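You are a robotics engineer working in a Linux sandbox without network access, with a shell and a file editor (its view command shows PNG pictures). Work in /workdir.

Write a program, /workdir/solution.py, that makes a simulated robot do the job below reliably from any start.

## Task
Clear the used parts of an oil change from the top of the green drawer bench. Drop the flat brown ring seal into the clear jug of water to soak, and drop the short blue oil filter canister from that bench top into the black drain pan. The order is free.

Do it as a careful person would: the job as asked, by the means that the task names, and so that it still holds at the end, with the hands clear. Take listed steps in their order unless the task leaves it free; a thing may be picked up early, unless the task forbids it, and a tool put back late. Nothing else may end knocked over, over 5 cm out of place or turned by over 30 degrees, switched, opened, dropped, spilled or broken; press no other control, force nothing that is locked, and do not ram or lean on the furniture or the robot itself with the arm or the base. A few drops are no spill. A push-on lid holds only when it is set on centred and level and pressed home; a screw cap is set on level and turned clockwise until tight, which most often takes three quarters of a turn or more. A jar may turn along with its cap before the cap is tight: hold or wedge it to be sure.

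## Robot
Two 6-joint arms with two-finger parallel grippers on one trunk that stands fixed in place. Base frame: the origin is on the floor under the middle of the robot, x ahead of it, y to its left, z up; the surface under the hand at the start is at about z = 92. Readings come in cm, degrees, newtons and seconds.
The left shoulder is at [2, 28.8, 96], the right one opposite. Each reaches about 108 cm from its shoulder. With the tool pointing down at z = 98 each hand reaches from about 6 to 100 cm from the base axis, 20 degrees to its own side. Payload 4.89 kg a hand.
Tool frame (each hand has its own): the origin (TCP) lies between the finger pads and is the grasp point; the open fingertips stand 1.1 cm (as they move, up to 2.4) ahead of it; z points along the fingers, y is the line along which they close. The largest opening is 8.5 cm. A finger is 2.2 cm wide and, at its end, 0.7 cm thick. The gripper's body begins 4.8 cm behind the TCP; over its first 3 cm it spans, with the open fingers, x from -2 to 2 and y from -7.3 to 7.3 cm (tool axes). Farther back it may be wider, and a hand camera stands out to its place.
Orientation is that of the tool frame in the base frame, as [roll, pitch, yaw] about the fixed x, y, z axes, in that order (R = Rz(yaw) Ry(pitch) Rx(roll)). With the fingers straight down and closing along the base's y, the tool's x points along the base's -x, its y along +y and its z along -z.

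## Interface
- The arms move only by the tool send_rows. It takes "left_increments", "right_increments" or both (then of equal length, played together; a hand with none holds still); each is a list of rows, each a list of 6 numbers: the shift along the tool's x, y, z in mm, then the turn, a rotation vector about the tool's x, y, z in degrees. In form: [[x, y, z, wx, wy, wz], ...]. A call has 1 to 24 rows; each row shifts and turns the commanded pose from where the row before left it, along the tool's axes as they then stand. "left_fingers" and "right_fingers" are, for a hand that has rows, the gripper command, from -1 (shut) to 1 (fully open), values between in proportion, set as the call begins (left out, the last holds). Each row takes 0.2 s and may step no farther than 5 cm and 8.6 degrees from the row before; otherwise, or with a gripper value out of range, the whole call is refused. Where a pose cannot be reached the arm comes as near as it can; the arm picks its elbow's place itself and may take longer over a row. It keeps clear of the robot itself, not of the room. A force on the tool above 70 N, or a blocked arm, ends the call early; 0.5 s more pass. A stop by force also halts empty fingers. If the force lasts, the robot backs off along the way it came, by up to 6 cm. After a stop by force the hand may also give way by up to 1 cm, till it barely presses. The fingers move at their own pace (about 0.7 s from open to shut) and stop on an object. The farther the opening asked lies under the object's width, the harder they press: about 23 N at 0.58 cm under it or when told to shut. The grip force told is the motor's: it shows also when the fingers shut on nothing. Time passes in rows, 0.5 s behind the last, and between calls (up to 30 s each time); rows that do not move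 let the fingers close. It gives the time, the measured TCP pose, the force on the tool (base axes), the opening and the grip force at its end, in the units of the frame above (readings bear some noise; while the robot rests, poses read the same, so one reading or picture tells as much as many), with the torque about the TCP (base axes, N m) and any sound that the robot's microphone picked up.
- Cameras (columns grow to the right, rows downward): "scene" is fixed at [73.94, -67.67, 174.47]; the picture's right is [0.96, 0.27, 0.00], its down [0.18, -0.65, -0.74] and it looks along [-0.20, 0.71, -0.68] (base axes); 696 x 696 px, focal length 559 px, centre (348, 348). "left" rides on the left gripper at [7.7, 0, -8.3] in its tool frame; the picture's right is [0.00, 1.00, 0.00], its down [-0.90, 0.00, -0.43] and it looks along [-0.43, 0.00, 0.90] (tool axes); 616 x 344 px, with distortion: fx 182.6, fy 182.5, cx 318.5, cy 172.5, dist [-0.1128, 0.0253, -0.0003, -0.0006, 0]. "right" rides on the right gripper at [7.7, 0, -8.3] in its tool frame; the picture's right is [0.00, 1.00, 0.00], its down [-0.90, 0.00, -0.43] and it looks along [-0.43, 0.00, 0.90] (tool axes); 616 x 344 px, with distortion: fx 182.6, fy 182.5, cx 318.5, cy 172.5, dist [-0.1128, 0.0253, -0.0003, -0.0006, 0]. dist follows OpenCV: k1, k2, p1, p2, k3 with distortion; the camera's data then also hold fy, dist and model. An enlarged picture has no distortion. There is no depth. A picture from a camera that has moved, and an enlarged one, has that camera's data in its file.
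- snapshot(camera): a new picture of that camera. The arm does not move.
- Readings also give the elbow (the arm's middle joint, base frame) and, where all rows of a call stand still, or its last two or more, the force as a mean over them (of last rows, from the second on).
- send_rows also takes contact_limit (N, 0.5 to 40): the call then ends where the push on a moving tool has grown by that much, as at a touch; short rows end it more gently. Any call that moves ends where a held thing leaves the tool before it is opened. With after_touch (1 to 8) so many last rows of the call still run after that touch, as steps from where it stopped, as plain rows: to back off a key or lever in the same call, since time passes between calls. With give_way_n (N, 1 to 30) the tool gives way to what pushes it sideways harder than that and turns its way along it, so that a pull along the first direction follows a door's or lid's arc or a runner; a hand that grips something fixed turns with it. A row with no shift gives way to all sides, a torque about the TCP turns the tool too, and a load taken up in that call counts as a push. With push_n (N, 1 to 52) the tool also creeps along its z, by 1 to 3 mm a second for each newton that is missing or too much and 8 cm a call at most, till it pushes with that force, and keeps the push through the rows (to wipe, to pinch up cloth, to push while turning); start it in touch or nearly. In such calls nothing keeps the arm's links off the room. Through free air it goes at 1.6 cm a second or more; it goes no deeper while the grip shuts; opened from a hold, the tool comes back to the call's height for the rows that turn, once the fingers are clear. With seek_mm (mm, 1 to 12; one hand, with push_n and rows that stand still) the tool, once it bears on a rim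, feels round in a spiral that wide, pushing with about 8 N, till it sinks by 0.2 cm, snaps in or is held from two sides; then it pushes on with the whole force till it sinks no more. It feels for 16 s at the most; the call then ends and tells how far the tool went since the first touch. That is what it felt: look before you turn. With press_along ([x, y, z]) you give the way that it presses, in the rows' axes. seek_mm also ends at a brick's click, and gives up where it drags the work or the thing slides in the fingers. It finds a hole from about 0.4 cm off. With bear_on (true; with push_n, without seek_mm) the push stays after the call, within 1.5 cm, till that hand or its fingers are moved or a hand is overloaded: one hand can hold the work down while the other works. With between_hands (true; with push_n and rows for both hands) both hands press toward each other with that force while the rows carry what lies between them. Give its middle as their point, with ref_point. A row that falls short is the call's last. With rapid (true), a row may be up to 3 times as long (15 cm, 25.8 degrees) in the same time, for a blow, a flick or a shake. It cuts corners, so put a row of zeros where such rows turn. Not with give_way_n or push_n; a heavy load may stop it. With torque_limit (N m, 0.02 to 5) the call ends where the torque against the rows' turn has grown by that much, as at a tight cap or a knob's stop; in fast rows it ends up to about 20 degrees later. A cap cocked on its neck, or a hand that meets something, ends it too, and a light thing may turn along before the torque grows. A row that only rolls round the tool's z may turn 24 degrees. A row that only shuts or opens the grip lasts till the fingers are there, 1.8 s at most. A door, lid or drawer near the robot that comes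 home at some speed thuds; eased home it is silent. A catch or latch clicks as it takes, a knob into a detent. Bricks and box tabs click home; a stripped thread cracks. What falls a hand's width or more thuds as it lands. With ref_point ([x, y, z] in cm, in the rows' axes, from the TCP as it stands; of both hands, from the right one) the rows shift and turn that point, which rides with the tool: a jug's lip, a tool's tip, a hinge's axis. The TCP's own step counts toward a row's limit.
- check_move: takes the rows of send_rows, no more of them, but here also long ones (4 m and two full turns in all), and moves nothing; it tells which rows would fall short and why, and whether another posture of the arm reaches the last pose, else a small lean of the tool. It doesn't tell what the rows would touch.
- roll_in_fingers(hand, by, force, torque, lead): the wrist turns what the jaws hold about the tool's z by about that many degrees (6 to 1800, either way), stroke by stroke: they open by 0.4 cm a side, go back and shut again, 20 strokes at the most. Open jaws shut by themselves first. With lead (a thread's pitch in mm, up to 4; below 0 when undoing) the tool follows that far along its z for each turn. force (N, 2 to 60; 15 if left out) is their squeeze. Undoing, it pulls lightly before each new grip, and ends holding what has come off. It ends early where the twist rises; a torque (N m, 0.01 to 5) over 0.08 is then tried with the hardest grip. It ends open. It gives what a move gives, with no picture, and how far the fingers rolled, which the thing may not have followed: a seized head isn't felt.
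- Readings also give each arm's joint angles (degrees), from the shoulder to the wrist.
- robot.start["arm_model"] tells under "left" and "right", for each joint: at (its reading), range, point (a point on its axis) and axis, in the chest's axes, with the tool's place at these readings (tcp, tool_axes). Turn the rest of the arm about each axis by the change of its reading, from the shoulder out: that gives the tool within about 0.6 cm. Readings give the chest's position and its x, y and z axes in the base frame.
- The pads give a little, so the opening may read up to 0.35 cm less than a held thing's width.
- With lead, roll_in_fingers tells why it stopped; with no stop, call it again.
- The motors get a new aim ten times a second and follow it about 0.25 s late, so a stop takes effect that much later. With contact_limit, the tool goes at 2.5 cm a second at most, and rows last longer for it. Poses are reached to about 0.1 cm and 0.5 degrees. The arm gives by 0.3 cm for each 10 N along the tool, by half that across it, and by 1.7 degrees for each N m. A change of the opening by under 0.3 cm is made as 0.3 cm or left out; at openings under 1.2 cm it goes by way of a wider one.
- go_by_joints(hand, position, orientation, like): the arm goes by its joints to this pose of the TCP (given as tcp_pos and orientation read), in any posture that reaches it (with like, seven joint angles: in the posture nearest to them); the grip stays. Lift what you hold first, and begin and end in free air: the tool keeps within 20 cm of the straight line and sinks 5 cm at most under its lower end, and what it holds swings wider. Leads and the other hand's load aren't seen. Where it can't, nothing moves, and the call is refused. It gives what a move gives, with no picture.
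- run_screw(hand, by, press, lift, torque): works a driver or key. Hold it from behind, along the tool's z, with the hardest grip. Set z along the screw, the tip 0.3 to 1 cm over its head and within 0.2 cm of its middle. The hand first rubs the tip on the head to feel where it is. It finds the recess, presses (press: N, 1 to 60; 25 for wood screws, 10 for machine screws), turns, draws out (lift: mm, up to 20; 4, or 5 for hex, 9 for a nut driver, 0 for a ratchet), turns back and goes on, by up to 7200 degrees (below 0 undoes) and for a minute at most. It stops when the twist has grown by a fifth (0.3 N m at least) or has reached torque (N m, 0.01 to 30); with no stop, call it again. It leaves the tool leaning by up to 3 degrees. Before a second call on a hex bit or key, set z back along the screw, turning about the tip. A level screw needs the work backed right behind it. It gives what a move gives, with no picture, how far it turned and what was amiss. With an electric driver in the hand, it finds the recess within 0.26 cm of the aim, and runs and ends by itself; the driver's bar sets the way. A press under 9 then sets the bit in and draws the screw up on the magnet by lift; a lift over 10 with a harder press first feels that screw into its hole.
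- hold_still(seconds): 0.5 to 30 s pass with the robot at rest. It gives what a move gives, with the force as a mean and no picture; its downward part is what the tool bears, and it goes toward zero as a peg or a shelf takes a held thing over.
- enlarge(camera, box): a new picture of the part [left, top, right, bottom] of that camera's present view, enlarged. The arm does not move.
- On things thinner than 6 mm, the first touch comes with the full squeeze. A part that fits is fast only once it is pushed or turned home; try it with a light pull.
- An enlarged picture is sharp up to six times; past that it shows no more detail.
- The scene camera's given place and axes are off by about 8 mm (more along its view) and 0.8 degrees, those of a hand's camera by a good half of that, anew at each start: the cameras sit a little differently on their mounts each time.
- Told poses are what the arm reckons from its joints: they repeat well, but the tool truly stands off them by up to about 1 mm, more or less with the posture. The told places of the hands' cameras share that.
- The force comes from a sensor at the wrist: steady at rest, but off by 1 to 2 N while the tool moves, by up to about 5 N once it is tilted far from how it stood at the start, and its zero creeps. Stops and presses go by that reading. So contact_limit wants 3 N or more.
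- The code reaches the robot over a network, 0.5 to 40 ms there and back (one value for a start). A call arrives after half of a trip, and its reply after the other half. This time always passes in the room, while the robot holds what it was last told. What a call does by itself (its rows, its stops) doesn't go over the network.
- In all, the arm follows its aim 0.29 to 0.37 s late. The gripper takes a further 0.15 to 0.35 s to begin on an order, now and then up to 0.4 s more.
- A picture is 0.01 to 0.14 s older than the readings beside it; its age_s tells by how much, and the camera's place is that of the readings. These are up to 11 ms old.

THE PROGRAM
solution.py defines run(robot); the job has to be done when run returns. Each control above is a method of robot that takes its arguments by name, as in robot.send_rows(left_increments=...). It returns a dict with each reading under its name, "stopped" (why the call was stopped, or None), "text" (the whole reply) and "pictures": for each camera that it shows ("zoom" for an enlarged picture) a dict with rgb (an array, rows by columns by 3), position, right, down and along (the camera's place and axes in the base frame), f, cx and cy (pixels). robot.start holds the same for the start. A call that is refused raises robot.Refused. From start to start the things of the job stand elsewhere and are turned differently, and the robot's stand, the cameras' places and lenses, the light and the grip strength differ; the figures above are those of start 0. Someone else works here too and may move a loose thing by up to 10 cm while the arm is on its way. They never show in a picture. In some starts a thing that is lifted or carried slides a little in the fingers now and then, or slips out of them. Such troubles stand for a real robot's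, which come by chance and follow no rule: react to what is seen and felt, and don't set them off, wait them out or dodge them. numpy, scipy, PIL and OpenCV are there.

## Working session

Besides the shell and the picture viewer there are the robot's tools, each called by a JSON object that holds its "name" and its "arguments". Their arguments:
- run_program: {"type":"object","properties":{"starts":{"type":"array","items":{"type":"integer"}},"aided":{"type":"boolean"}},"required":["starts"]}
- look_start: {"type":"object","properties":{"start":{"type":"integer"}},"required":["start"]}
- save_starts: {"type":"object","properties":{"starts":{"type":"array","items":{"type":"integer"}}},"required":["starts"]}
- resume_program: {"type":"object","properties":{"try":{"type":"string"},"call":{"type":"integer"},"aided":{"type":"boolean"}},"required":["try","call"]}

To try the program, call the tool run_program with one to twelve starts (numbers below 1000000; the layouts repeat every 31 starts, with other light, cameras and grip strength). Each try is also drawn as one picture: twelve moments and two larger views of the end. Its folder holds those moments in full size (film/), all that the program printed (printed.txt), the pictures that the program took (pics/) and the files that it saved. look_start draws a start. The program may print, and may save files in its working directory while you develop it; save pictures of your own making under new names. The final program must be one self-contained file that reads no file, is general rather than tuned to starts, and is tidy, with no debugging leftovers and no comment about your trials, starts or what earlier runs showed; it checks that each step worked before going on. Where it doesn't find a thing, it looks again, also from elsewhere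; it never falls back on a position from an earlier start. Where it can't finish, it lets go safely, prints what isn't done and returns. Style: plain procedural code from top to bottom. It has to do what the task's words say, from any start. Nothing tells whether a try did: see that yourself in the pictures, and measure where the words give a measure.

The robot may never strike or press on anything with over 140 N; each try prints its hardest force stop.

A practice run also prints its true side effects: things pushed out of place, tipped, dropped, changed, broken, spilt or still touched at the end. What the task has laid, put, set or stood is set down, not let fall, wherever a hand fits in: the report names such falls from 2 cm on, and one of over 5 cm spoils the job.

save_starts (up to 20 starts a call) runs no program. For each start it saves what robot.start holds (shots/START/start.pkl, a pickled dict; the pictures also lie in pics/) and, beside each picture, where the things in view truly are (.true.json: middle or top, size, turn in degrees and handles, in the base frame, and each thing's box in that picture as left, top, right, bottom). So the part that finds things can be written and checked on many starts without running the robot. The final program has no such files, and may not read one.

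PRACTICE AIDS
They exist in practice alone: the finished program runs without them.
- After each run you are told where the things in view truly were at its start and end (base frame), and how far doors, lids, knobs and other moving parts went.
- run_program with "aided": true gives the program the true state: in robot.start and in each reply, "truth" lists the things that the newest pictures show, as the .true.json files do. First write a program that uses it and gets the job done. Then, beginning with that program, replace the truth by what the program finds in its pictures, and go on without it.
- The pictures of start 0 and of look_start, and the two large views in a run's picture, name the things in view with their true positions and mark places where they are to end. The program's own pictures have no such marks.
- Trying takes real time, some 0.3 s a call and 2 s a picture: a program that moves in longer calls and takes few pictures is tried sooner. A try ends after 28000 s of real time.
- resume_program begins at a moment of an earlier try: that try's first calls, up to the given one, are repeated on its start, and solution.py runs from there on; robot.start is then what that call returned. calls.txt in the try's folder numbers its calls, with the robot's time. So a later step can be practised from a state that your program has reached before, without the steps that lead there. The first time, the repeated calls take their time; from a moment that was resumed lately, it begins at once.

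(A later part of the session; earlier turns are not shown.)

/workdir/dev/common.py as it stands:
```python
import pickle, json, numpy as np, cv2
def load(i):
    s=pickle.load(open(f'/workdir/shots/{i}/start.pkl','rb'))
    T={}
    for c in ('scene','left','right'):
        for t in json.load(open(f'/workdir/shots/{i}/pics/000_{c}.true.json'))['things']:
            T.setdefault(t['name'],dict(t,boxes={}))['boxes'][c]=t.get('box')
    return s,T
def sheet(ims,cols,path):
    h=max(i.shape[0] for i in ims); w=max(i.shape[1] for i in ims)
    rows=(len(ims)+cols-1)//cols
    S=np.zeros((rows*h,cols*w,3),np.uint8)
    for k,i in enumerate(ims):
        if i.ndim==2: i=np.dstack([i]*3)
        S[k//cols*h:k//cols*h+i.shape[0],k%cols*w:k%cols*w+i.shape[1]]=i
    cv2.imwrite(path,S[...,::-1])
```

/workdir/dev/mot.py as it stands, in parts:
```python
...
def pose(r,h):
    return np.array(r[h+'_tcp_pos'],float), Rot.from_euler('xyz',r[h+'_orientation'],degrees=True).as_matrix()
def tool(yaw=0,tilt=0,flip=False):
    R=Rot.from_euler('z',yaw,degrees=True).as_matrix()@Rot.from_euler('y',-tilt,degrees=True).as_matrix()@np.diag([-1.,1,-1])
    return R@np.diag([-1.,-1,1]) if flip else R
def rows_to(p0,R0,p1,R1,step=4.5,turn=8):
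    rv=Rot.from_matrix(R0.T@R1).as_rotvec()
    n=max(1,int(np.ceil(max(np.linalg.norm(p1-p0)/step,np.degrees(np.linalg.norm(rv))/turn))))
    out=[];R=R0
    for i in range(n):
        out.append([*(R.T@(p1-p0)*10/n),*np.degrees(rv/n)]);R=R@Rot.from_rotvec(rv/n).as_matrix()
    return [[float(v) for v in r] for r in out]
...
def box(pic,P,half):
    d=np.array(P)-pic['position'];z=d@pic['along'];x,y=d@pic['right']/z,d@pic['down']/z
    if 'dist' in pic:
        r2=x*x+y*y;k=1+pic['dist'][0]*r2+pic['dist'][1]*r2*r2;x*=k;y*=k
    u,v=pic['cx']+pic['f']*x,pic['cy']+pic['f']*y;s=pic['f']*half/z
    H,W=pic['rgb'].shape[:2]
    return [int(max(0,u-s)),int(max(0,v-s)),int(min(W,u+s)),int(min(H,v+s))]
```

```bash
cd /workdir/runs/004_start0; ls . pics film; cut -c1-420 printed.txt | head -90; head -20 calls.txt | cut -c1-200
```

```text
.:
calls.txt
film
film.png
pics
printed.txt
solution.py

film:
00_0s.png
01_5s.png
02_11s.png
03_17s.png
04_23s.png
05_29s.png
06_35s.png
07_41s.png
08_47s.png
09_54s.png
10_59s.png
11_62s.png

pics:
000_left.json
000_left.png
000_right.json
000_right.png
000_scene.json
000_scene.png
001_zoom.json
001_zoom.png
002_zoom.json
002_zoom.png
003_zoom.json
003_zoom.png
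007_zoom.json
007_zoom.png
009_zoom.json
009_zoom.png
013_zoom.json
013_zoom.png
015_left.json
015_left.png
016_zoom.json
016_zoom.png
017_zoom.json
017_zoom.png
052_left.json
052_left.png
053_zoom.json
053_zoom.png
055_left.json
055_left.png
056_zoom.json
056_zoom.png
058_left.json
058_left.png
059_zoom.json
059_zoom.png
dict_keys(['stopped', 'text', 'time', 'left_tcp_pos', 'left_orientation', 'left_contact_force', 'left_ft_torque', 'left_grip_width', 'left_grip_force', 'left_joint angles', 'left_elbow', 'right_tcp_pos', 'right_orientation', 'right_contact_force', 'right_ft_torque', 'right_grip_width', 'right_grip_force', 'right_joint angles', 'right_elbow', 'chest position', 'chest axes', 'truth', 'pictures', 'arm_model'])
[{'name': 'shaft seal', 'centre': [45.5, 4.2, 92.3], 'size': [4.2, 4.0, 0.7], 'yaw': -45.0, 'tilt': 0, 'foot_top_z': [92.0, 92.7]}, {'name': 'top-up jug', 'centre': [48.8, 51.1, 99.2], 'size': [17.3, 12.0, 14.5], 'yaw': -23.0, 'tilt': 0, 'foot_top_z': [92.0, 106.5], 'handles': [[56.2, 48.0, 100.0]]}, {'name': 'spin-on oil filter', 'centre': [93.2, 24.4, 96.7], 'size': [7.6, 7.6, 9.4], 'yaw': 78.0, 'tilt': 0, 'foot_to
scene [328, 189, 432, 293] {'position': array([ 73.94, -67.67, 174.47]), 'right': array([0.9624, 0.2716, 0.    ]), 'down': array([ 0.1839, -0.6517, -0.7359]), 'along': array([-0.1999,  0.7082, -0.6771]), 'f': 3741.8, 'cx': 133.8, 'cy': 1064.1, 'age_s': 0.04, 'rgb': (696, 696, 3)} dict_keys(['stopped', 'text', '6.69 times; it has an f, cx and cy of its own', 'truth', 'pictures'])
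6.69 times; it has an f, cx and cy of its own
scene [512, 302, 610, 400] {'position': array([ 73.94, -67.67, 174.47]), 'right': array([0.9624, 0.2716, 0.    ]), 'down': array([ 0.1839, -0.6517, -0.7359]), 'along': array([-0.1999,  0.7082, -0.6771]), 'f': 3970.9, 'cx': -1164.7, 'cy': 326.7, 'age_s': 0.027, 'rgb': (696, 696, 3)} dict_keys(['stopped', 'text', '7.10 times; it has an f, cx and cy of its own', 'truth', 'pictures'])
scene [269, 349, 348, 429] {'position': array([ 73.94, -67.67, 174.47]), 'right': array([0.9624, 0.2716, 0.    ]), 'down': array([ 0.1839, -0.6517, -0.7359]), 'along': array([-0.1999,  0.7082, -0.6771]), 'f': 4864.3, 'cx': 691.6, 'cy': -8.7, 'age_s': 0.047, 'rgb': (696, 696, 3)} dict_keys(['stopped', 'text', '8.70 times; it has an f, cx and cy of its own', 'truth', 'pictures'])
time: 2.7
left_tcp_pos: [33.47, 19.59, 130.73]
left_orientation: [-179.9, -0.1, -179.8]
left_contact_force: [-0.4, -0.3, -0.1]
left_ft_torque: [0.04, -0.07, 0.0]
left_grip_width: 8.51
left_grip_force: 0.0
left_joint angles: [16.9, -16.3, 0.0, 78.7, 62.4, 89.9, 17.1]
left_elbow: [-5.62, 44.79, 136.8]
right_tcp_pos: [45.02, -44.96, 130.05]
right_orientation: [179.7, 0.1, 179.9]
right_contact_force: [-0.5, -0.2, -0.4]
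right_ft_torque: [0.04, -0.06, -0.01]
right_grip_width: 8.51
right_grip_force: 0.2
right_joint angles: [-24.5, -11.8, 0.0, 76.7, 64.8, 89.7, -24.5]
right_elbow: [-1.58, -37.7, 137.61]
right joints allow a turn about the tool's z of: [200.0, -150.0]
chest position: [-0.01, 0.02, 95.99]
chest axes: [[1.0, 0.0, 0.0001], [0.0, 1.0, -0.0001], [-0.0001, 0.0001, 1.0]] dict_keys(['stopped', 'text', 'time', 'left_tcp_pos', 'left_orientation', 'left_contact_force', 'left_ft_torque', 'left_grip_width', 'left_grip_force', 'left_joint angles', 'left_elbow', 'right_tcp_pos', 'right_orientation', 'right_contact_force', 'right_ft_torque', 'right_grip_width', 'right_grip_force', 'right_joint angles', 'right_elbow'
scene [240, 181, 457, 399] {'position': array([ 73.94, -67.67, 174.47]), 'right': array([0.9624, 0.2716, 0.    ]), 'down': array([ 0.1839, -0.6517, -0.7359]), 'along': array([-0.1999,  0.7082, -0.6771]), 'f': 1785.1, 'cx': 346.4, 'cy': 533.2, 'age_s': 0.038, 'rgb': (696, 696, 3)} dict_keys(['stopped', 'text', '3.19 times; it has an f, cx and cy of its own', 'truth', 'pictures'])
scene [240, 181, 457, 399] {'position': array([ 73.94, -67.67, 174.47]), 'right': array([0.9624, 0.2716, 0.    ]), 'down': array([ 0.1839, -0.6517, -0.7359]), 'along': array([-0.1999,  0.7082, -0.6771]), 'f': 1785.1, 'cx': 346.4, 'cy': 533.2, 'age_s': 0.014, 'rgb': (696, 696, 3)} dict_keys(['stopped', 'text', '3.19 times; it has an f, cx and cy of its own', 'truth', 'pictures'])
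time: 11.0
left_tcp_pos: [55.02, 0.02, 111.98]
left_orientation: [-179.8, -0.2, -90.0]
left_contact_force: [-0.1, -0.6, 0.1]
left_mean force: [-0.25, -0.29, -0.05]
left_ft_torque: [0.08, -0.01, 0.0]
left_grip_width: 4.25
left_grip_force: 0.0
left_joint angles: [28.5, 19.0, 0.0, 71.1, 90.3, 89.9, 118.6]
left_elbow: [17.79, 34.8, 136.19]
right_tcp_pos: [45.06, -44.96, 130.04]
right_orientation: [-180.0, 0.0, 179.9]
right_contact_force: [-0.6, -0.5, -0.3]
right_mean force: [-0.55, -0.36, -0.11]
right_ft_torque: [0.08, -0.1, 0.0]
right_grip_width: 8.51
right_grip_force: 0.1
right_joint angles: [-24.4, -11.8, 0.0, 76.6, 64.9, 90.0, -24.3]
right_elbow: [-1.61, -37.8, 137.59]
left joints allow a turn about the tool's z of: [290.0, -50.0]
chest position: [-0.0, 0.01, 95.99]
chest axes: [[1.0, 0.0, 0.0], [0.0, 1.0, 0.0], [0.0, 0.0, 1.0]]
scene [240, 181, 457, 399] {'position': array([ 73.94, -67.67, 174.47]), 'right': array([0.9624, 0.2716, 0.    ]), 'down': array([ 0.1839, -0.6517, -0.7359]), 'along': array([-0.1999,  0.7082, -0.6771]), 'f': 1785.1, 'cx': 346.4, 'cy': 533.2, 'age_s': 0.04, 'rgb': (696, 696, 3)} dict_keys(['stopped', 'text', '3.19 times; it has an f, cx and cy of its own', 'truth', 'pictures'])
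left [225, 71, 413, 259] {'position': array([ 37.84,   4.13, 110.21]), 'right': array([ 0.0028,  1.    , -0.0023]), 'down': array([ 0.9038, -0.0016,  0.428 ]), 'along': array([ 0.428 , -0.0033, -0.9038]), 'f': 316.3, 'cx': 306.7, 'cy': 187.7, 'age_s': 0.042, 'rgb': (346, 616, 3)} dict_keys(['stopped', 'text', '1.73 times; it has an f, cx and cy of its own', 'truth', 'pictures'])
{'position': array([ 37.84,   4.13, 110.22]), 'right': array([ 0.0027,  1.    , -0.0023]), 'down': array([ 0.9038, -0.0015,  0.428 ]), 'along': array([ 0.428 , -0.0033, -0.9038]), 'f': 166.4, 'cx': 314.4, 'cy': 173.6, 'age_s': 0.018, 'rgb': (346, 616, 3)}
1 8.51 [54.96, 10.07, 93.13] [-0.5, -0.2, 0.6] stopped in row 17 (left hand): the force on the tool changed by as much as was asked; the commanded pose now lies on the row's line, as far along as the tool got 20.7
0.6 6.85 [55.08, 9.97, 93.71] [-0.4, -0.6, 1.3] stopped in row 15 (left hand): the force on the tool changed by as much as was asked; the commanded pose now lies on the row's line, as far along as the tool got 27.8
0.3 5.51 [54.98, 9.97, 94.0] [-0.3, -0.7, 0.6] stopped in row 13 (left hand): the force on the tool changed by as much as was asked; the commanded pose now lies on the row's line, as far along as the tool got 34.5
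0.0 4.25 [55.02, 10.06, 94.25] [-0.6, -0.4, 0.1] stopped in row 11 (left hand): the force on the tool changed by as much as was asked; the commanded pose now lies on the row's line, as far along as the tool got 41.0
-0.5 2.11 [55.0, 9.98, 94.43] [-1.0, -0.3, 1.7] stopped in row 11 (left hand): the force on the tool changed by as much as was asked; the commanded pose now lies on the row's line, as far along as the tool got 47.4
-1 0.0 [54.99, 9.99, 94.4] [-0.7, -0.4, 0.8] stopped in row 10 (left hand): the force on the tool changed by as much as was asked; the commanded pose now lies on the row's line, as far along as the tool got 53.7
left [232, 53, 405, 226] {'position': array([ 40.91,  51.04, 128.25]), 'right': array([-0.0063,  1.    , -0.0033]), 'down': array([0.9039, 0.0072, 0.4276]), 'along': array([ 4.276e-01, -2.000e-04, -9.039e-01]), 'f': 343.4, 'cx': 307.6, 'cy': 242.0, 'age_s': 0.04, 'rgb': (346, 616, 3)} dict_keys(['stopped', 'text', '1.88 times; it has an f, cx and cy of its own', 'truth', 'pictures'])
left [236, 16, 399, 179] {'position': array([ 47.34,  50.88, 133.15]), 'right': array([0.0027, 0.9999, 0.0103]), 'down': array([ 0.9062, -0.0068,  0.4227]), 'along': array([ 0.4228,  0.0082, -0.9062]), 'f': 352.1, 'cx': 309.7, 'cy': 333.6, 'age_s': 0.025, 'rgb': (346, 616, 3)} dict_keys(['stopped', 'text', '1.93 times; it has an f, cx and cy of its own', 'truth', 'pictures'])
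{'stopped': None, 'text': 'left hand would fall short: row 1 (row 1: joint 3 at its end (1 is at the shoulder); short by 19.7 cm and 0.0 degrees; no clear posture reaches the last pose from here)', 'left hand would fall short': 'row 1 (row 1: joint 3 at its end (1 is at the shoulder); short by 19.7 cm and 0.0 degrees; no clear posture reaches the last pose from here)', 'truth': [{'name': 'shaft seal', 'centre': [45.5
1 0.0 s enlarge
2 0.1 s enlarge
3 0.1 s enlarge
4 2.7 s send_rows
5 5.1 s send_rows
6 5.1 s enlarge
7 8.1 s send_rows
8 8.1 s enlarge
9 9.6 s send_rows
10 11.0 s send_rows
11 11.0 s enlarge
12 14.1 s send_rows
13 14.1 s snapshot
14 14.1 s enlarge
15 14.1 s enlarge
16 15.3 s send_rows
17 16.7 s send_rows
18 20.7 s send_rows
19 21.5 s send_rows
20 22.9 s send_rows
```

```bash
cd /workdir/dev; cat >> common.py <<'E'
def rd(p): return cv2.imread(p)[...,::-1].copy()
def pic(path):
    d=json.load(open(path+'.json'))
    d={k:(np.array(v) if isinstance(v,list) else v) for k,v in d.items()}
    d['rgb']=rd(path+'.png'); return d
E
python3 -c "
from common import *
P='../runs/004_start0/pics/'
sheet([cv2.resize(rd(P+n+'_zoom.png'),(560,560),interpolation=cv2.INTER_AREA) for n in ('001','002','003','007','009','013')],3,'a.png')
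sheet([rd(P+n+'.png') for n in ('015_left','016_zoom','052_left','053_zoom','055_left','056_zoom','058_left','059_zoom')],2,'b.png')
"
```

```text
(no output)
```

View /workdir/dev/a.png

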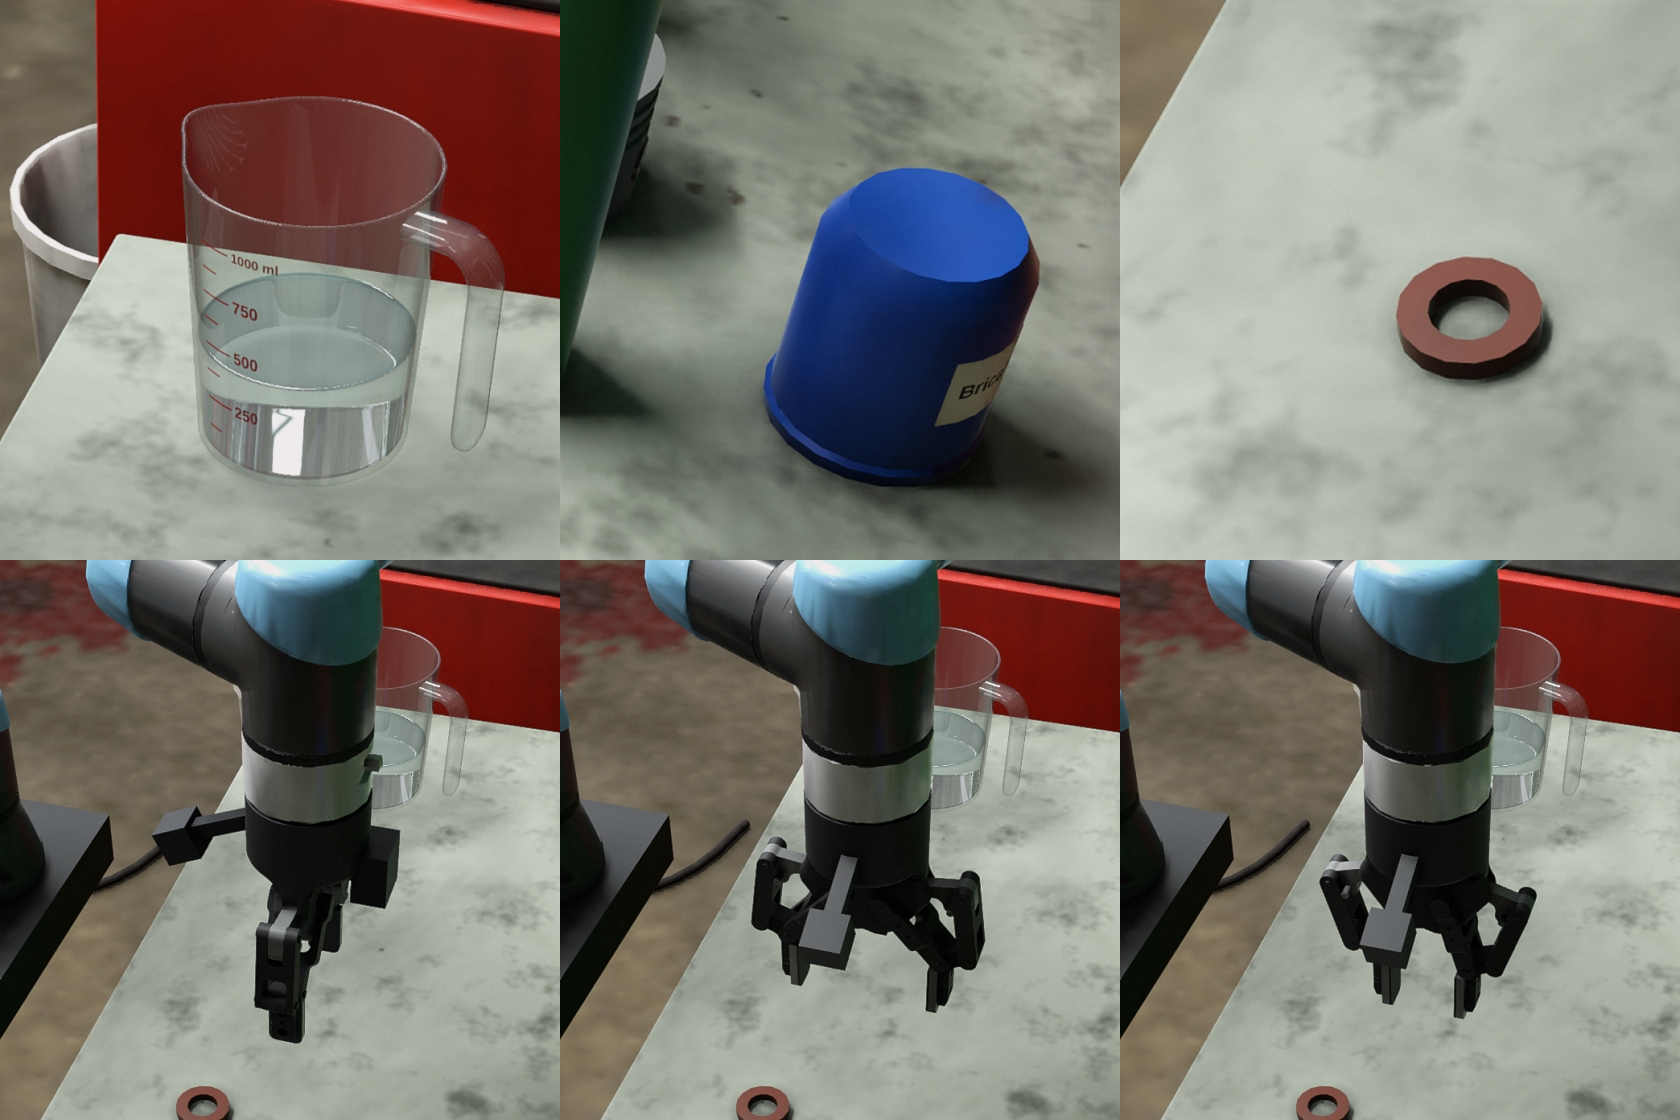

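View /workdir/dev/b.png

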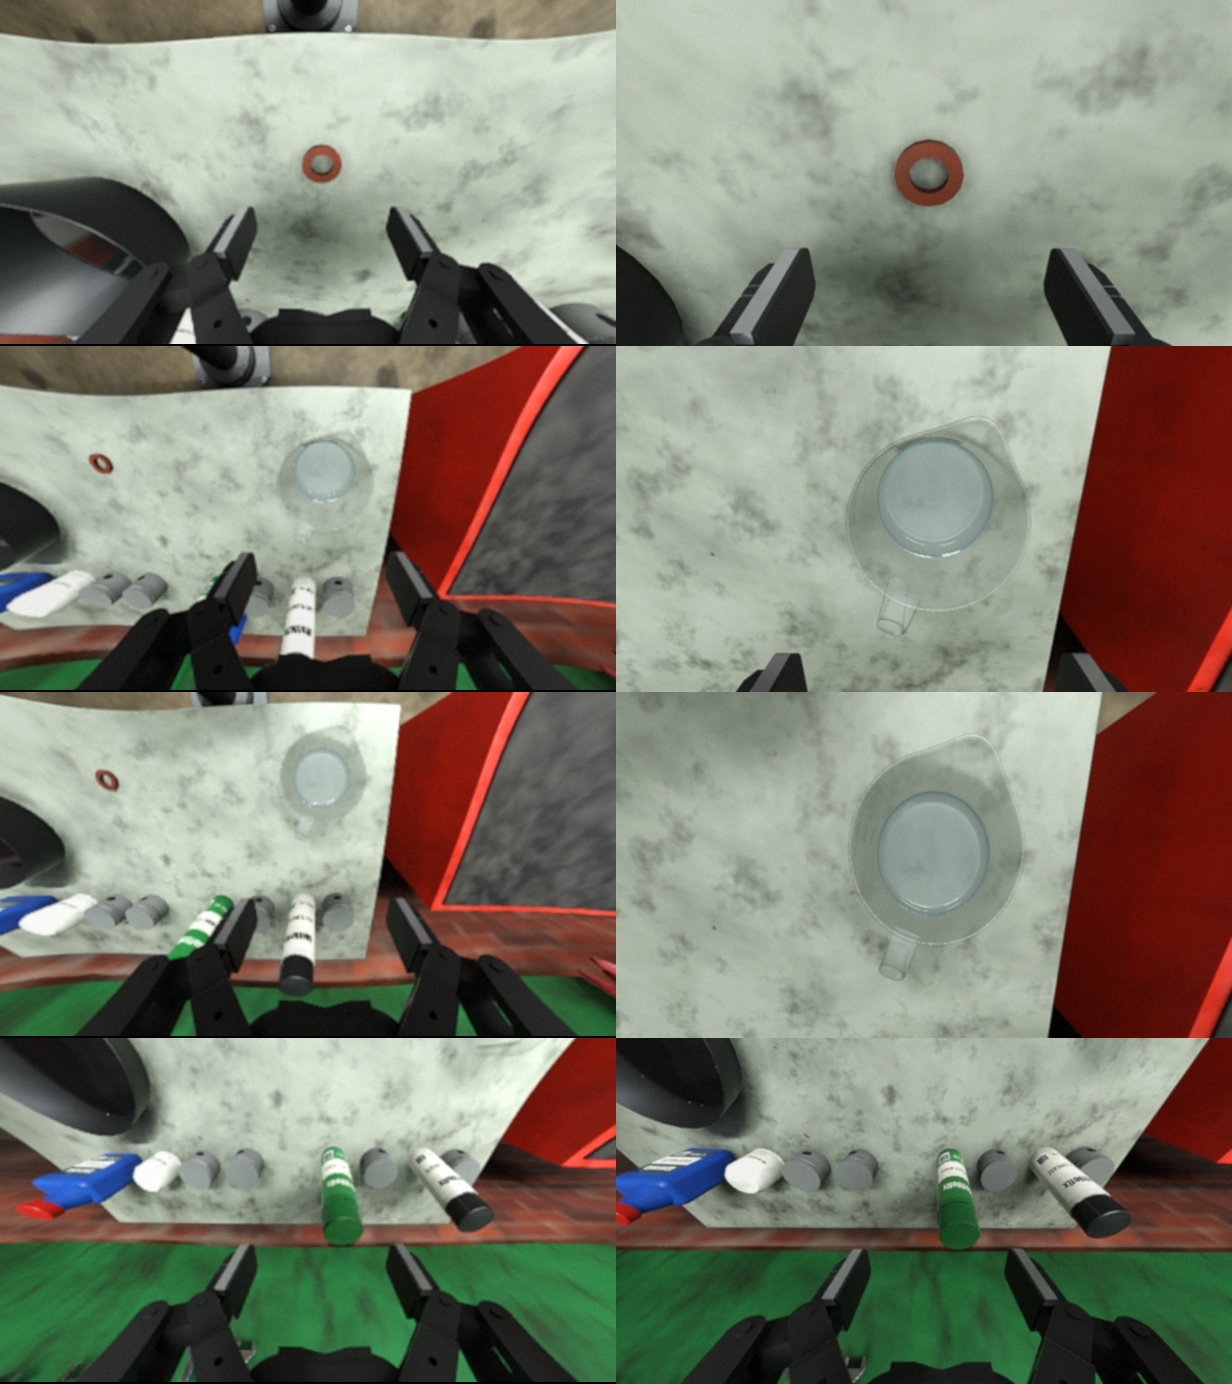

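```bash
cd /workdir; cat dev/mot.py > solution.py; cat >> solution.py <<'E'
def both(robot,st,L,R):
    pl,Rl=pose(st,'left');pr,Rr=pose(st,'right')
    a=rows_to(pl,Rl,np.array(L[0],float),L[1]);b=rows_to(pr,Rr,np.array(R[0],float),R[1])
    n=max(len(a),len(b))+2
    a+=[[0]*6]*(n-len(a));b+=[[0]*6]*(n-len(b))
    st=robot.send_rows(left_increments=a,right_increments=b)
    if st['stopped']: print(st['stopped'])
    return st
def run(robot):
    st=robot.start
    D={'start':st,'shots':[]}
    truth=list(st['truth'])
    def snap(c,tag):
        r=robot.snapshot(camera=c); truth.extend(r['truth'])
        D['shots'].append((tag,c,r['pictures'][c],{k:v for k,v in st.items() if k not in('pictures','truth','text')},r['truth']))
        return r['pictures'][c]
    st=both(robot,st,([50,42,132],tool(0,0)),([50,-42,132],tool(0,0)))
    snap('left','A');snap('right','A')
    st=both(robot,st,([66,20,132],tool(0,22)),([66,-20,132],tool(0,22)))
    snap('left','B');snap('right','B')
    j=[t for t in D['shots'][-1][4]+truth if t['name']=='top-up jug'][0]
    a=np.radians(j['yaw']);c=np.array(j['centre'])-1.55*np.array([np.cos(a),np.sin(a),0])
    st=both(robot,st,([c[0],c[1],122],tool(0,0)),([40,-45,132],tool(0,0)))
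    p=snap('left','J')
    r=robot.enlarge(camera='left',box=box(p,c+[0,0,3],10))
    D['shots'].append(('JZ','left',r['pictures']['zoom'],D['shots'][-1][3],r['truth']))
    pickle.dump(D,open('data.pkl','wb'))
E
```

```text
(no output)
```

{"name": "run_program", "arguments": {"starts": [0,1,2,3,4,5,6,7,8,9,10,11], "aided": true}}

```text
start 0: the program ran to its end; ended at 8 s after 9 calls; force stops 0; side effects: none; picture: runs/005_start0/film.png
truly, at the start (base frame, cm): shaft seal middle [45.5, 4.2, 92.3], turned -45.0 degrees; top-up jug middle [48.8, 51.1, 99.2], turned -23.0 degrees; spin-on oil filter middle [93.2, 24.4, 96.7], turned 78.0 degrees; drain pan middle [57.0, -25.5, 95.8], turned 171.0 degrees
truly, at the end (base frame, cm): shaft seal middle [45.5, 4.2, 92.3], turned -45.0 degrees; top-up jug middle [48.8, 51.1, 99.2], turned -23.0 degrees; spin-on oil filter middle [93.2, 24.4, 96.7], turned 78.0 degrees; drain pan middle [57.0, -25.5, 95.8], turned 171.0 degrees; white grease can middle [78.9, 46.8, 103.7], turned -83.0 degrees; engine piston middle [79.5, 55.9, 95.2], turned -90.0 degrees

start 1: the program ran to its end; ended at 8 s after 9 calls; force stops 0; side effects: none; picture: runs/005_start1/film.png
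truly, at the start (base frame, cm): shaft seal middle [45.0, -9.2, 92.3], turned 105.0 degrees; top-up jug middle [56.4, 10.9, 99.2], turned 135.0 degrees; spin-on oil filter middle [73.9, 10.2, 96.7], turned -2.0 degrees; drain pan middle [57.6, -39.7, 95.8], turned -165.0 degrees
truly, at the end (base frame, cm): shaft seal middle [45.0, -9.2, 92.3], turned 105.0 degrees; top-up jug middle [56.4, 10.9, 99.2], turned 135.0 degrees; spin-on oil filter middle [73.9, 10.2, 96.7], turned -2.0 degrees; drain pan middle [57.6, -39.7, 95.8], turned -165.0 degrees; contact spray can middle [84.2, 0.8, 104.7], turned -104.0 degrees; white grease can middle [83.9, 23.9, 103.7], turned -83.0 degrees; engine piston middle [85.1, 11.8, 95.2], turned -99.0 degrees; engine piston middle [84.5, 33.1, 95.2], turned -90.0 degrees

start 2: the program ran to its end; ended at 8 s after 9 calls; force stops 0; side effects: none; picture: runs/005_start2/film.png
truly, at the start (base frame, cm): shaft seal middle [47.9, 12.7, 92.3], turned 113.0 degrees; top-up jug middle [63.4, 16.8, 99.2], turned 31.0 degrees; spin-on oil filter middle [92.8, -3.7, 96.7], turned 15.0 degrees; drain pan middle [58.0, -11.6, 95.8], turned 66.0 degrees
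truly, at the end (base frame, cm): shaft seal middle [47.9, 12.7, 92.3], turned 113.0 degrees; top-up jug middle [63.4, 16.8, 99.2], turned 31.0 degrees; spin-on oil filter middle [92.8, -3.7, 96.7], turned 15.0 degrees; drain pan middle [58.0, -11.6, 95.8], turned 66.0 degrees; contact spray can middle [90.1, 7.0, 104.7], turned -104.0 degrees; white grease can middle [89.8, 30.1, 103.7], turned -83.0 degrees; engine piston middle [90.9, 17.9, 95.2], turned -99.0 degrees; twenty-two millimetre spanner middle [95.0, 17.3, 151.0], turned -90.0 degrees; twenty-four millimetre spanner middle [95.0, 8.0, 150.2], turned -90.0 degrees; twenty-four millimetre spanner middle [94.9, -4.0, 144.2], turned -90.0 degrees

start 3: the program ran to its end; ended at 8 s after 9 calls; force stops 0; side effects: none; picture: runs/005_start3/film.png
truly, at the start (base frame, cm): shaft seal middle [62.3, 14.5, 92.3], turned -2.0 degrees; top-up jug middle [66.6, 32.8, 99.2], turned 171.0 degrees; spin-on oil filter middle [63.0, -1.5, 96.7], turned 17.0 degrees; drain pan middle [54.2, -29.5, 95.8], turned -3.0 degrees; white grease can middle [85.6, 35.1, 103.7], turned -83.0 degrees
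truly, at the end (base frame, cm): shaft seal middle [62.3, 14.5, 92.3], turned -2.0 degrees; top-up jug middle [66.6, 32.8, 99.2], turned 171.0 degrees; spin-on oil filter middle [63.0, -1.5, 96.7], turned 17.0 degrees; drain pan middle [54.2, -29.5, 95.8], turned -3.0 degrees; white grease can middle [85.6, 35.1, 103.7], turned -83.0 degrees; contact spray can middle [85.9, 12.0, 104.7], turned -104.0 degrees; engine piston middle [86.7, 22.9, 95.2], turned -99.0 degrees; engine piston middle [86.2, 44.2, 95.2], turned -90.0 degrees; nineteen millimetre spanner middle [100.0, 31.6, 152.3], turned -90.0 degrees

start 4: the program ran to its end; ended at 8 s after 9 calls; force stops 0; side effects: none; picture: runs/005_start4/film.png
truly, at the start (base frame, cm): shaft seal middle [53.3, -5.0, 92.3], turned 108.0 degrees; top-up jug middle [47.6, 11.1, 99.2], turned -45.0 degrees; spin-on oil filter middle [92.3, -13.1, 96.7], turned 80.0 degrees; drain pan middle [56.9, -23.6, 95.8], turned 2.0 degrees; contact spray can middle [75.7, 17.0, 104.7], turned -104.0 degrees; white grease can middle [75.3, 40.1, 103.7], turned -83.0 degrees
truly, at the end (base frame, cm): shaft seal middle [53.3, -5.0, 92.3], turned 108.0 degrees; top-up jug middle [47.6, 11.1, 99.2], turned -45.0 degrees; spin-on oil filter middle [92.3, -13.1, 96.7], turned 80.0 degrees; drain pan middle [56.9, -23.6, 95.8], turned 2.0 degrees; contact spray can middle [75.7, 17.0, 104.7], turned -104.0 degrees; engine piston middle [76.5, 27.9, 95.2], turned -99.0 degrees; engine piston middle [76.7, -5.1, 95.2], turned -79.0 degrees; white grease can middle [75.3, 40.1, 103.7], turned -83.0 degrees

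start 5: the program ran to its end; ended at 8 s after 9 calls; force stops 0; side effects: none; picture: runs/005_start5/film.png
truly, at the start (base frame, cm): shaft seal middle [50.8, 19.6, 92.3], turned -108.0 degrees; top-up jug middle [70.9, 42.3, 99.2], turned -84.0 degrees; spin-on oil filter middle [73.9, 20.0, 96.7], turned -106.0 degrees; drain pan middle [64.7, -34.4, 95.8], turned 91.0 degrees
truly, at the end (base frame, cm): shaft seal middle [50.8, 19.6, 92.3], turned -108.0 degrees; top-up jug middle [70.9, 42.3, 99.2], turned -84.0 degrees; spin-on oil filter middle [73.9, 20.0, 96.7], turned -106.0 degrees; drain pan middle [64.7, -34.4, 95.8], turned 91.0 degrees; white grease can middle [83.9, 41.5, 103.7], turned -83.0 degrees; engine piston middle [84.5, 50.7, 95.2], turned -90.0 degrees; contact spray can middle [84.2, 18.4, 104.7], turned -104.0 degrees; engine piston middle [85.1, 29.4, 95.2], turned -99.0 degrees

start 6: the program ran to its end; ended at 9 s after 9 calls; force stops 0; side effects: none; picture: runs/005_start6/film.png
truly, at the start (base frame, cm): shaft seal middle [62.8, 14.2, 92.3], turned -37.0 degrees; top-up jug middle [41.9, 45.8, 99.2], turned 178.0 degrees; spin-on oil filter middle [53.6, 17.5, 96.7], turned -7.0 degrees; drain pan middle [47.7, -7.1, 95.8], turned 69.0 degrees
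truly, at the end (base frame, cm): shaft seal middle [62.8, 14.2, 92.3], turned -37.0 degrees; top-up jug middle [41.9, 45.8, 99.2], turned 178.0 degrees; spin-on oil filter middle [53.6, 17.5, 96.7], turned -7.0 degrees; drain pan middle [47.7, -7.1, 95.8], turned 69.0 degrees; white grease can middle [73.9, 42.9, 103.7], turned -83.0 degrees; engine piston middle [74.5, 52.0, 95.2], turned -90.0 degrees; contact spray can middle [74.2, 19.7, 104.7], turned -104.0 degrees; engine piston middle [75.1, 30.7, 95.2], turned -99.0 degrees

start 7: the program ran to its end; ended at 8 s after 9 calls; force stops 0; side effects: none; picture: runs/005_start7/film.png
truly, at the start (base frame, cm): shaft seal middle [41.8, 11.4, 92.3], turned 176.0 degrees; top-up jug middle [53.1, 53.0, 99.2], turned 160.0 degrees; spin-on oil filter middle [96.6, -3.4, 96.7], turned -77.0 degrees; drain pan middle [53.3, -11.8, 95.8], turned 127.0 degrees
truly, at the end (base frame, cm): shaft seal middle [41.8, 11.4, 92.3], turned 176.0 degrees; top-up jug middle [53.1, 53.0, 99.2], turned 160.0 degrees; spin-on oil filter middle [96.6, -3.4, 96.7], turned -77.0 degrees; drain pan middle [53.3, -11.8, 95.8], turned 127.0 degrees; white grease can middle [83.9, 44.7, 103.7], turned -83.0 degrees; engine piston middle [84.5, 53.8, 95.2], turned -90.0 degrees

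start 8: the program ran to its end; ended at 8 s after 9 calls; force stops 0; side effects: none; picture: runs/005_start8/film.png
truly, at the start (base frame, cm): shaft seal middle [33.8, 17.8, 92.3], turned 160.0 degrees; top-up jug middle [58.8, 21.9, 99.2], turned 17.0 degrees; spin-on oil filter middle [58.2, -1.1, 96.7], turned 136.0 degrees; drain pan middle [47.9, -32.9, 95.8], turned -17.0 degrees
truly, at the end (base frame, cm): shaft seal middle [33.8, 17.8, 92.3], turned 160.0 degrees; top-up jug middle [58.8, 21.9, 99.2], turned 17.0 degrees; spin-on oil filter middle [58.2, -1.1, 96.7], turned 136.0 degrees; drain pan middle [47.9, -32.9, 95.8], turned -17.0 degrees; white grease can middle [73.9, 27.5, 103.7], turned -83.0 degrees; contact spray can middle [74.2, 4.3, 104.7], turned -104.0 degrees; engine piston middle [75.1, 15.3, 95.2], turned -99.0 degrees; engine piston middle [74.5, 36.6, 95.2], turned -90.0 degrees

start 9: the program ran to its end; ended at 9 s after 9 calls; force stops 0; side effects: none; picture: runs/005_start9/film.png
truly, at the start (base frame, cm): shaft seal middle [38.1, 12.0, 92.3], turned -45.0 degrees; top-up jug middle [60.2, 57.2, 99.2], turned -50.0 degrees; spin-on oil filter middle [91.0, 8.0, 96.7], turned 161.0 degrees; drain pan middle [47.0, -14.8, 95.8], turned -49.0 degrees
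truly, at the end (base frame, cm): shaft seal middle [38.1, 12.0, 92.3], turned -45.0 degrees; top-up jug middle [60.2, 57.2, 99.2], turned -50.0 degrees; spin-on oil filter middle [91.0, 8.0, 96.7], turned 161.0 degrees; drain pan middle [47.0, -14.8, 95.8], turned -49.0 degrees; white grease can middle [78.9, 48.8, 103.7], turned -83.0 degrees; engine piston middle [79.5, 57.9, 95.2], turned -90.0 degrees; engine piston middle [80.1, 36.6, 95.2], turned -99.0 degrees; contact spray can middle [79.2, 25.6, 104.7], turned -104.0 degrees

start 10: the program ran to its end; ended at 8 s after 9 calls; force stops 0; side effects: none; picture: runs/005_start10/film.png
truly, at the start (base frame, cm): shaft seal middle [65.5, 1.9, 92.3], turned -104.0 degrees; top-up jug middle [52.0, 32.1, 99.2], turned -90.0 degrees; spin-on oil filter middle [96.1, -12.4, 96.7], turned 29.0 degrees; drain pan middle [55.9, -42.1, 95.8], turned 144.0 degrees
truly, at the end (base frame, cm): shaft seal middle [65.5, 1.9, 92.3], turned -104.0 degrees; top-up jug middle [52.0, 32.1, 99.2], turned -90.0 degrees; spin-on oil filter middle [96.1, -12.4, 96.7], turned 29.0 degrees; drain pan middle [55.9, -42.1, 95.8], turned 144.0 degrees; white grease can middle [78.9, 26.0, 103.7], turned -83.0 degrees; engine piston middle [79.5, 35.1, 95.2], turned -90.0 degrees; engine piston middle [80.1, 13.8, 95.2], turned -99.0 degrees; contact spray can middle [79.2, 2.9, 104.7], turned -104.0 degrees

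start 11: the program ran to its end; ended at 8 s after 9 calls; force stops 0; side effects: none; picture: runs/005_start11/film.png
truly, at the start (base frame, cm): shaft seal middle [47.3, 3.6, 92.3], turned 94.0 degrees; top-up jug middle [61.2, 21.5, 99.2], turned 76.0 degrees; spin-on oil filter middle [78.6, -9.2, 96.7], turned -44.0 degrees; drain pan middle [65.2, -40.5, 95.8], turned 116.0 degrees
truly, at the end (base frame, cm): shaft seal middle [47.3, 3.6, 92.3], turned 94.0 degrees; top-up jug middle [61.2, 21.5, 99.2], turned 76.0 degrees; spin-on oil filter middle [78.6, -9.2, 96.7], turned -44.0 degrees; drain pan middle [65.2, -40.5, 95.8], turned 116.0 degrees; white grease can middle [90.7, 30.1, 103.7], turned -83.0 degrees; contact spray can middle [91.0, 7.0, 104.7], turned -104.0 degrees; engine piston middle [91.8, 17.9, 95.2], turned -99.0 degrees; engine piston middle [91.3, 39.2, 95.2], turned -90.0 degrees
```

```bash
ls /workdir/runs /workdir/runs/*start5
```

```text
/workdir/runs:
003_start0
004_start0
005_start0
005_start1
005_start10
005_start11
005_start2
005_start3
005_start4
005_start5
005_start6
005_start7
005_start8
005_start9

/workdir/runs/005_start5:
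calls.txt
data.pkl
film
film.png
pics
printed.txt
solution.py
```

{"name": "run_program", "arguments": {"starts": [12,13,14,15,16,17,18,19,20,21,22,23], "aided": true}}

```text
start 12: the program ran to its end; ended at 8 s after 9 calls; force stops 0; side effects: none; picture: runs/006_start12/film.png
truly, at the start (base frame, cm): shaft seal middle [55.8, 10.9, 92.3], turned -52.0 degrees; top-up jug middle [55.6, 29.6, 99.2], turned 73.0 degrees; spin-on oil filter middle [94.7, 5.2, 96.7], turned 131.0 degrees; drain pan middle [52.1, -17.0, 95.8], turned 141.0 degrees
truly, at the end (base frame, cm): shaft seal middle [55.8, 10.9, 92.3], turned -52.0 degrees; top-up jug middle [55.6, 29.6, 99.2], turned 73.0 degrees; spin-on oil filter middle [94.7, 5.2, 96.7], turned 131.0 degrees; drain pan middle [52.1, -17.0, 95.8], turned 141.0 degrees; contact spray can middle [79.2, 20.1, 104.7], turned -104.0 degrees; white grease can middle [78.9, 43.3, 103.7], turned -83.0 degrees; engine piston middle [80.1, 31.1, 95.2], turned -99.0 degrees; engine piston middle [79.5, 52.4, 95.2], turned -90.0 degrees

start 13: the program ran to its end; ended at 8 s after 9 calls; force stops 0; side effects: none; picture: runs/006_start13/film.png
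truly, at the start (base frame, cm): shaft seal middle [40.4, 6.6, 92.3], turned -19.0 degrees; top-up jug middle [51.2, 36.9, 99.2], turned -123.0 degrees; spin-on oil filter middle [60.0, 7.9, 96.7], turned -160.0 degrees; drain pan middle [53.2, -15.0, 95.8], turned 75.0 degrees; white grease can middle [73.9, 33.8, 103.7], turned -83.0 degrees; contact spray can middle [74.2, 10.7, 104.7], turned -104.0 degrees; engine piston middle [74.5, 43.0, 95.2], turned -90.0 degrees
truly, at the end (base frame, cm): shaft seal middle [40.4, 6.6, 92.3], turned -19.0 degrees; top-up jug middle [51.2, 36.9, 99.2], turned -123.0 degrees; spin-on oil filter middle [60.0, 7.9, 96.7], turned -160.0 degrees; drain pan middle [53.2, -15.0, 95.8], turned 75.0 degrees; white grease can middle [73.9, 33.8, 103.7], turned -83.0 degrees; engine piston middle [74.5, 43.0, 95.2], turned -90.0 degrees; engine piston middle [75.1, 21.7, 95.2], turned -99.0 degrees; contact spray can middle [74.2, 10.7, 104.7], turned -104.0 degrees

start 14: the program ran to its end; ended at 8 s after 9 calls; force stops 0; side effects: none; picture: runs/006_start14/film.png
truly, at the start (base frame, cm): shaft seal middle [42.1, -6.9, 92.3], turned -18.0 degrees; top-up jug middle [64.1, 47.8, 99.2], turned 12.0 degrees; spin-on oil filter middle [75.2, 0.6, 96.7], turned 61.0 degrees; drain pan middle [60.0, -37.9, 95.8], turned 57.0 degrees
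truly, at the end (base frame, cm): shaft seal middle [42.1, -6.9, 92.3], turned -18.0 degrees; top-up jug middle [64.1, 47.8, 99.2], turned 12.0 degrees; spin-on oil filter middle [75.2, 0.6, 96.7], turned 61.0 degrees; drain pan middle [60.0, -37.9, 95.8], turned 57.0 degrees; white grease can middle [83.9, 34.5, 103.7], turned -83.0 degrees; engine piston middle [84.5, 43.6, 95.2], turned -90.0 degrees; engine piston middle [85.1, 22.3, 95.2], turned -99.0 degrees

start 15: the program ran to its end; ended at 8 s after 9 calls; force stops 0; side effects: none; picture: runs/006_start15/film.png
truly, at the start (base frame, cm): shaft seal middle [60.8, 4.0, 92.3], turned -176.0 degrees; top-up jug middle [43.2, 35.4, 99.2], turned 15.0 degrees; spin-on oil filter middle [76.9, -5.6, 96.7], turned -103.0 degrees; drain pan middle [56.6, -34.9, 95.8], turned -116.0 degrees; white grease can middle [78.9, 27.7, 103.7], turned -83.0 degrees
truly, at the end (base frame, cm): shaft seal middle [60.8, 4.0, 92.3], turned -176.0 degrees; top-up jug middle [43.2, 35.4, 99.2], turned 15.0 degrees; spin-on oil filter middle [76.9, -5.6, 96.7], turned -103.0 degrees; drain pan middle [56.6, -34.9, 95.8], turned -116.0 degrees; white grease can middle [78.9, 27.7, 103.7], turned -83.0 degrees

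start 16: the program ran to its end; ended at 8 s after 9 calls; force stops 0; side effects: none; picture: runs/006_start16/film.png
truly, at the start (base frame, cm): shaft seal middle [40.5, 2.3, 92.3], turned 88.0 degrees; top-up jug middle [54.4, 40.9, 99.2], turned -162.0 degrees; spin-on oil filter middle [79.9, 2.7, 96.7], turned 16.0 degrees; drain pan middle [68.1, -19.9, 95.8], turned 62.0 degrees
truly, at the end (base frame, cm): shaft seal middle [40.5, 2.3, 92.3], turned 88.0 degrees; top-up jug middle [54.4, 40.9, 99.2], turned -162.0 degrees; spin-on oil filter middle [79.9, 2.7, 96.7], turned 16.0 degrees; drain pan middle [68.1, -19.9, 95.8], turned 62.0 degrees; white grease can middle [89.7, 35.1, 103.7], turned -83.0 degrees; engine piston middle [90.3, 44.2, 95.2], turned -90.0 degrees

start 17: the program ran to its end; ended at 8 s after 9 calls; force stops 0; side effects: none; picture: runs/006_start17/film.png
truly, at the start (base frame, cm): shaft seal middle [38.9, 21.5, 92.3], turned 128.0 degrees; top-up jug middle [53.0, 30.9, 99.2], turned -105.0 degrees; spin-on oil filter middle [71.4, -3.0, 96.7], turned 96.0 degrees; drain pan middle [54.2, -46.9, 95.8], turned 11.0 degrees
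truly, at the end (base frame, cm): shaft seal middle [38.9, 21.5, 92.3], turned 128.0 degrees; top-up jug middle [53.0, 30.9, 99.2], turned -105.0 degrees; spin-on oil filter middle [71.4, -3.0, 96.7], turned 96.0 degrees; drain pan middle [54.2, -46.9, 95.8], turned 11.0 degrees; white grease can middle [75.6, 30.1, 103.7], turned -83.0 degrees; engine piston middle [76.3, 39.2, 95.2], turned -90.0 degrees; contact spray can middle [76.0, 7.0, 104.7], turned -104.0 degrees; engine piston middle [76.8, 17.9, 95.2], turned -99.0 degrees

start 18: the program ran to its end; ended at 8 s after 9 calls; force stops 0; side effects: none; picture: runs/006_start18/film.png
truly, at the start (base frame, cm): shaft seal middle [55.4, 12.5, 92.3], turned -52.0 degrees; top-up jug middle [65.9, 40.3, 99.2], turned -96.0 degrees; spin-on oil filter middle [65.3, 19.2, 96.7], turned 34.0 degrees; drain pan middle [50.9, -16.5, 95.8], turned -179.0 degrees
truly, at the end (base frame, cm): shaft seal middle [55.4, 12.5, 92.3], turned -52.0 degrees; top-up jug middle [65.9, 40.3, 99.2], turned -96.0 degrees; spin-on oil filter middle [65.3, 19.2, 96.7], turned 34.0 degrees; drain pan middle [50.9, -16.5, 95.8], turned -179.0 degrees; white grease can middle [78.9, 47.2, 103.7], turned -83.0 degrees; contact spray can middle [79.2, 24.1, 104.7], turned -104.0 degrees; engine piston middle [80.1, 35.0, 95.2], turned -99.0 degrees; engine piston middle [79.5, 56.3, 95.2], turned -90.0 degrees

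start 19: the program ran to its end; ended at 8 s after 9 calls; force stops 0; side effects: none; picture: runs/006_start19/film.png
truly, at the start (base frame, cm): shaft seal middle [41.1, 35.3, 92.3], turned 54.0 degrees; top-up jug middle [57.1, 54.0, 99.2], turned 55.0 degrees; spin-on oil filter middle [95.8, 10.2, 96.7], turned -37.0 degrees; drain pan middle [52.1, -12.3, 95.8], turned -70.0 degrees
truly, at the end (base frame, cm): shaft seal middle [41.1, 35.3, 92.3], turned 54.0 degrees; top-up jug middle [57.1, 54.0, 99.2], turned 55.0 degrees; spin-on oil filter middle [95.8, 10.2, 96.7], turned -37.0 degrees; drain pan middle [52.1, -12.3, 95.8], turned -70.0 degrees; white grease can middle [78.9, 51.9, 103.7], turned -83.0 degrees; engine piston middle [79.5, 61.0, 95.2], turned -90.0 degrees; contact spray can middle [79.2, 28.7, 104.7], turned -104.0 degrees; engine piston middle [80.1, 39.7, 95.2], turned -99.0 degrees

start 20: the program ran to its end; ended at 8 s after 9 calls; force stops 0; side effects: none; picture: runs/006_start20/film.png
truly, at the start (base frame, cm): shaft seal middle [31.6, 25.5, 92.3], turned 30.0 degrees; top-up jug middle [56.2, 15.3, 99.2], turned 141.0 degrees; spin-on oil filter middle [91.8, -3.0, 96.7], turned 64.0 degrees; drain pan middle [47.4, -32.4, 95.8], turned -145.0 degrees
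truly, at the end (base frame, cm): shaft seal middle [31.6, 25.5, 92.3], turned 30.0 degrees; top-up jug middle [56.2, 15.3, 99.2], turned 141.0 degrees; spin-on oil filter middle [91.8, -3.0, 96.7], turned 64.0 degrees; drain pan middle [47.4, -32.4, 95.8], turned -145.0 degrees; contact spray can middle [74.2, 18.1, 104.7], turned -104.0 degrees; engine piston middle [75.1, 29.0, 95.2], turned -99.0 degrees; white grease can middle [73.9, 41.2, 103.7], turned -83.0 degrees; engine piston middle [75.2, -4.0, 95.2], turned -79.0 degrees; engine piston middle [75.3, -16.3, 95.2], turned -102.0 degrees

start 21: the program ran to its end; ended at 8 s after 9 calls; force stops 0; side effects: none; picture: runs/006_start21/film.png
truly, at the start (base frame, cm): shaft seal middle [41.0, 27.8, 92.3], turned 16.0 degrees; top-up jug middle [64.4, 28.5, 99.2], turned 143.0 degrees; spin-on oil filter middle [99.3, -7.7, 96.7], turned -32.0 degrees; drain pan middle [52.1, -20.2, 95.8], turned -149.0 degrees
truly, at the end (base frame, cm): shaft seal middle [41.0, 27.8, 92.3], turned 16.0 degrees; top-up jug middle [64.4, 28.5, 99.2], turned 143.0 degrees; spin-on oil filter middle [99.3, -7.7, 96.7], turned -32.0 degrees; drain pan middle [52.1, -20.2, 95.8], turned -149.0 degrees; contact spray can middle [84.2, 16.1, 104.7], turned -104.0 degrees; white grease can middle [83.9, 39.2, 103.7], turned -83.0 degrees; engine piston middle [85.1, 27.0, 95.2], turned -99.0 degrees; engine piston middle [84.5, 48.3, 95.2], turned -90.0 degrees

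start 22: the program ran to its end; ended at 9 s after 9 calls; force stops 0; side effects: none; picture: runs/006_start22/film.png
truly, at the start (base frame, cm): shaft seal middle [62.7, 13.3, 92.3], turned -130.0 degrees; top-up jug middle [58.7, 28.8, 99.2], turned -164.0 degrees; spin-on oil filter middle [84.3, 14.7, 96.7], turned -153.0 degrees; drain pan middle [52.7, -20.4, 95.8], turned 144.0 degrees
truly, at the end (base frame, cm): shaft seal middle [62.7, 13.3, 92.3], turned -130.0 degrees; top-up jug middle [58.7, 28.8, 99.2], turned -164.0 degrees; spin-on oil filter middle [84.3, 14.7, 96.7], turned -153.0 degrees; drain pan middle [52.7, -20.4, 95.8], turned 144.0 degrees; contact spray can middle [79.2, 24.9, 104.7], turned -104.0 degrees; white grease can middle [78.9, 48.0, 103.7], turned -83.0 degrees; engine piston middle [80.1, 35.9, 95.2], turned -99.0 degrees; engine piston middle [80.2, 2.9, 95.2], turned -79.0 degrees; engine piston middle [79.5, 57.2, 95.2], turned -90.0 degrees

start 23: the program ran to its end; ended at 8 s after 9 calls; force stops 0; side effects: none; picture: runs/006_start23/film.png
truly, at the start (base frame, cm): shaft seal middle [65.3, 0.0, 92.3], turned 134.0 degrees; top-up jug middle [61.7, 14.9, 99.2], turned -171.0 degrees; spin-on oil filter middle [84.2, -3.1, 96.7], turned 158.0 degrees; drain pan middle [70.7, -41.2, 95.8], turned 66.0 degrees
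truly, at the end (base frame, cm): shaft seal middle [65.3, 0.0, 92.3], turned 134.0 degrees; top-up jug middle [61.7, 14.9, 99.2], turned -171.0 degrees; spin-on oil filter middle [84.2, -3.1, 96.7], turned 158.0 degrees; drain pan middle [70.7, -41.2, 95.8], turned 66.0 degrees; contact spray can middle [95.6, 7.0, 104.7], turned -104.0 degrees; white grease can middle [95.2, 30.1, 103.7], turned -83.0 degrees; engine piston middle [96.4, 17.9, 95.2], turned -99.0 degrees
```

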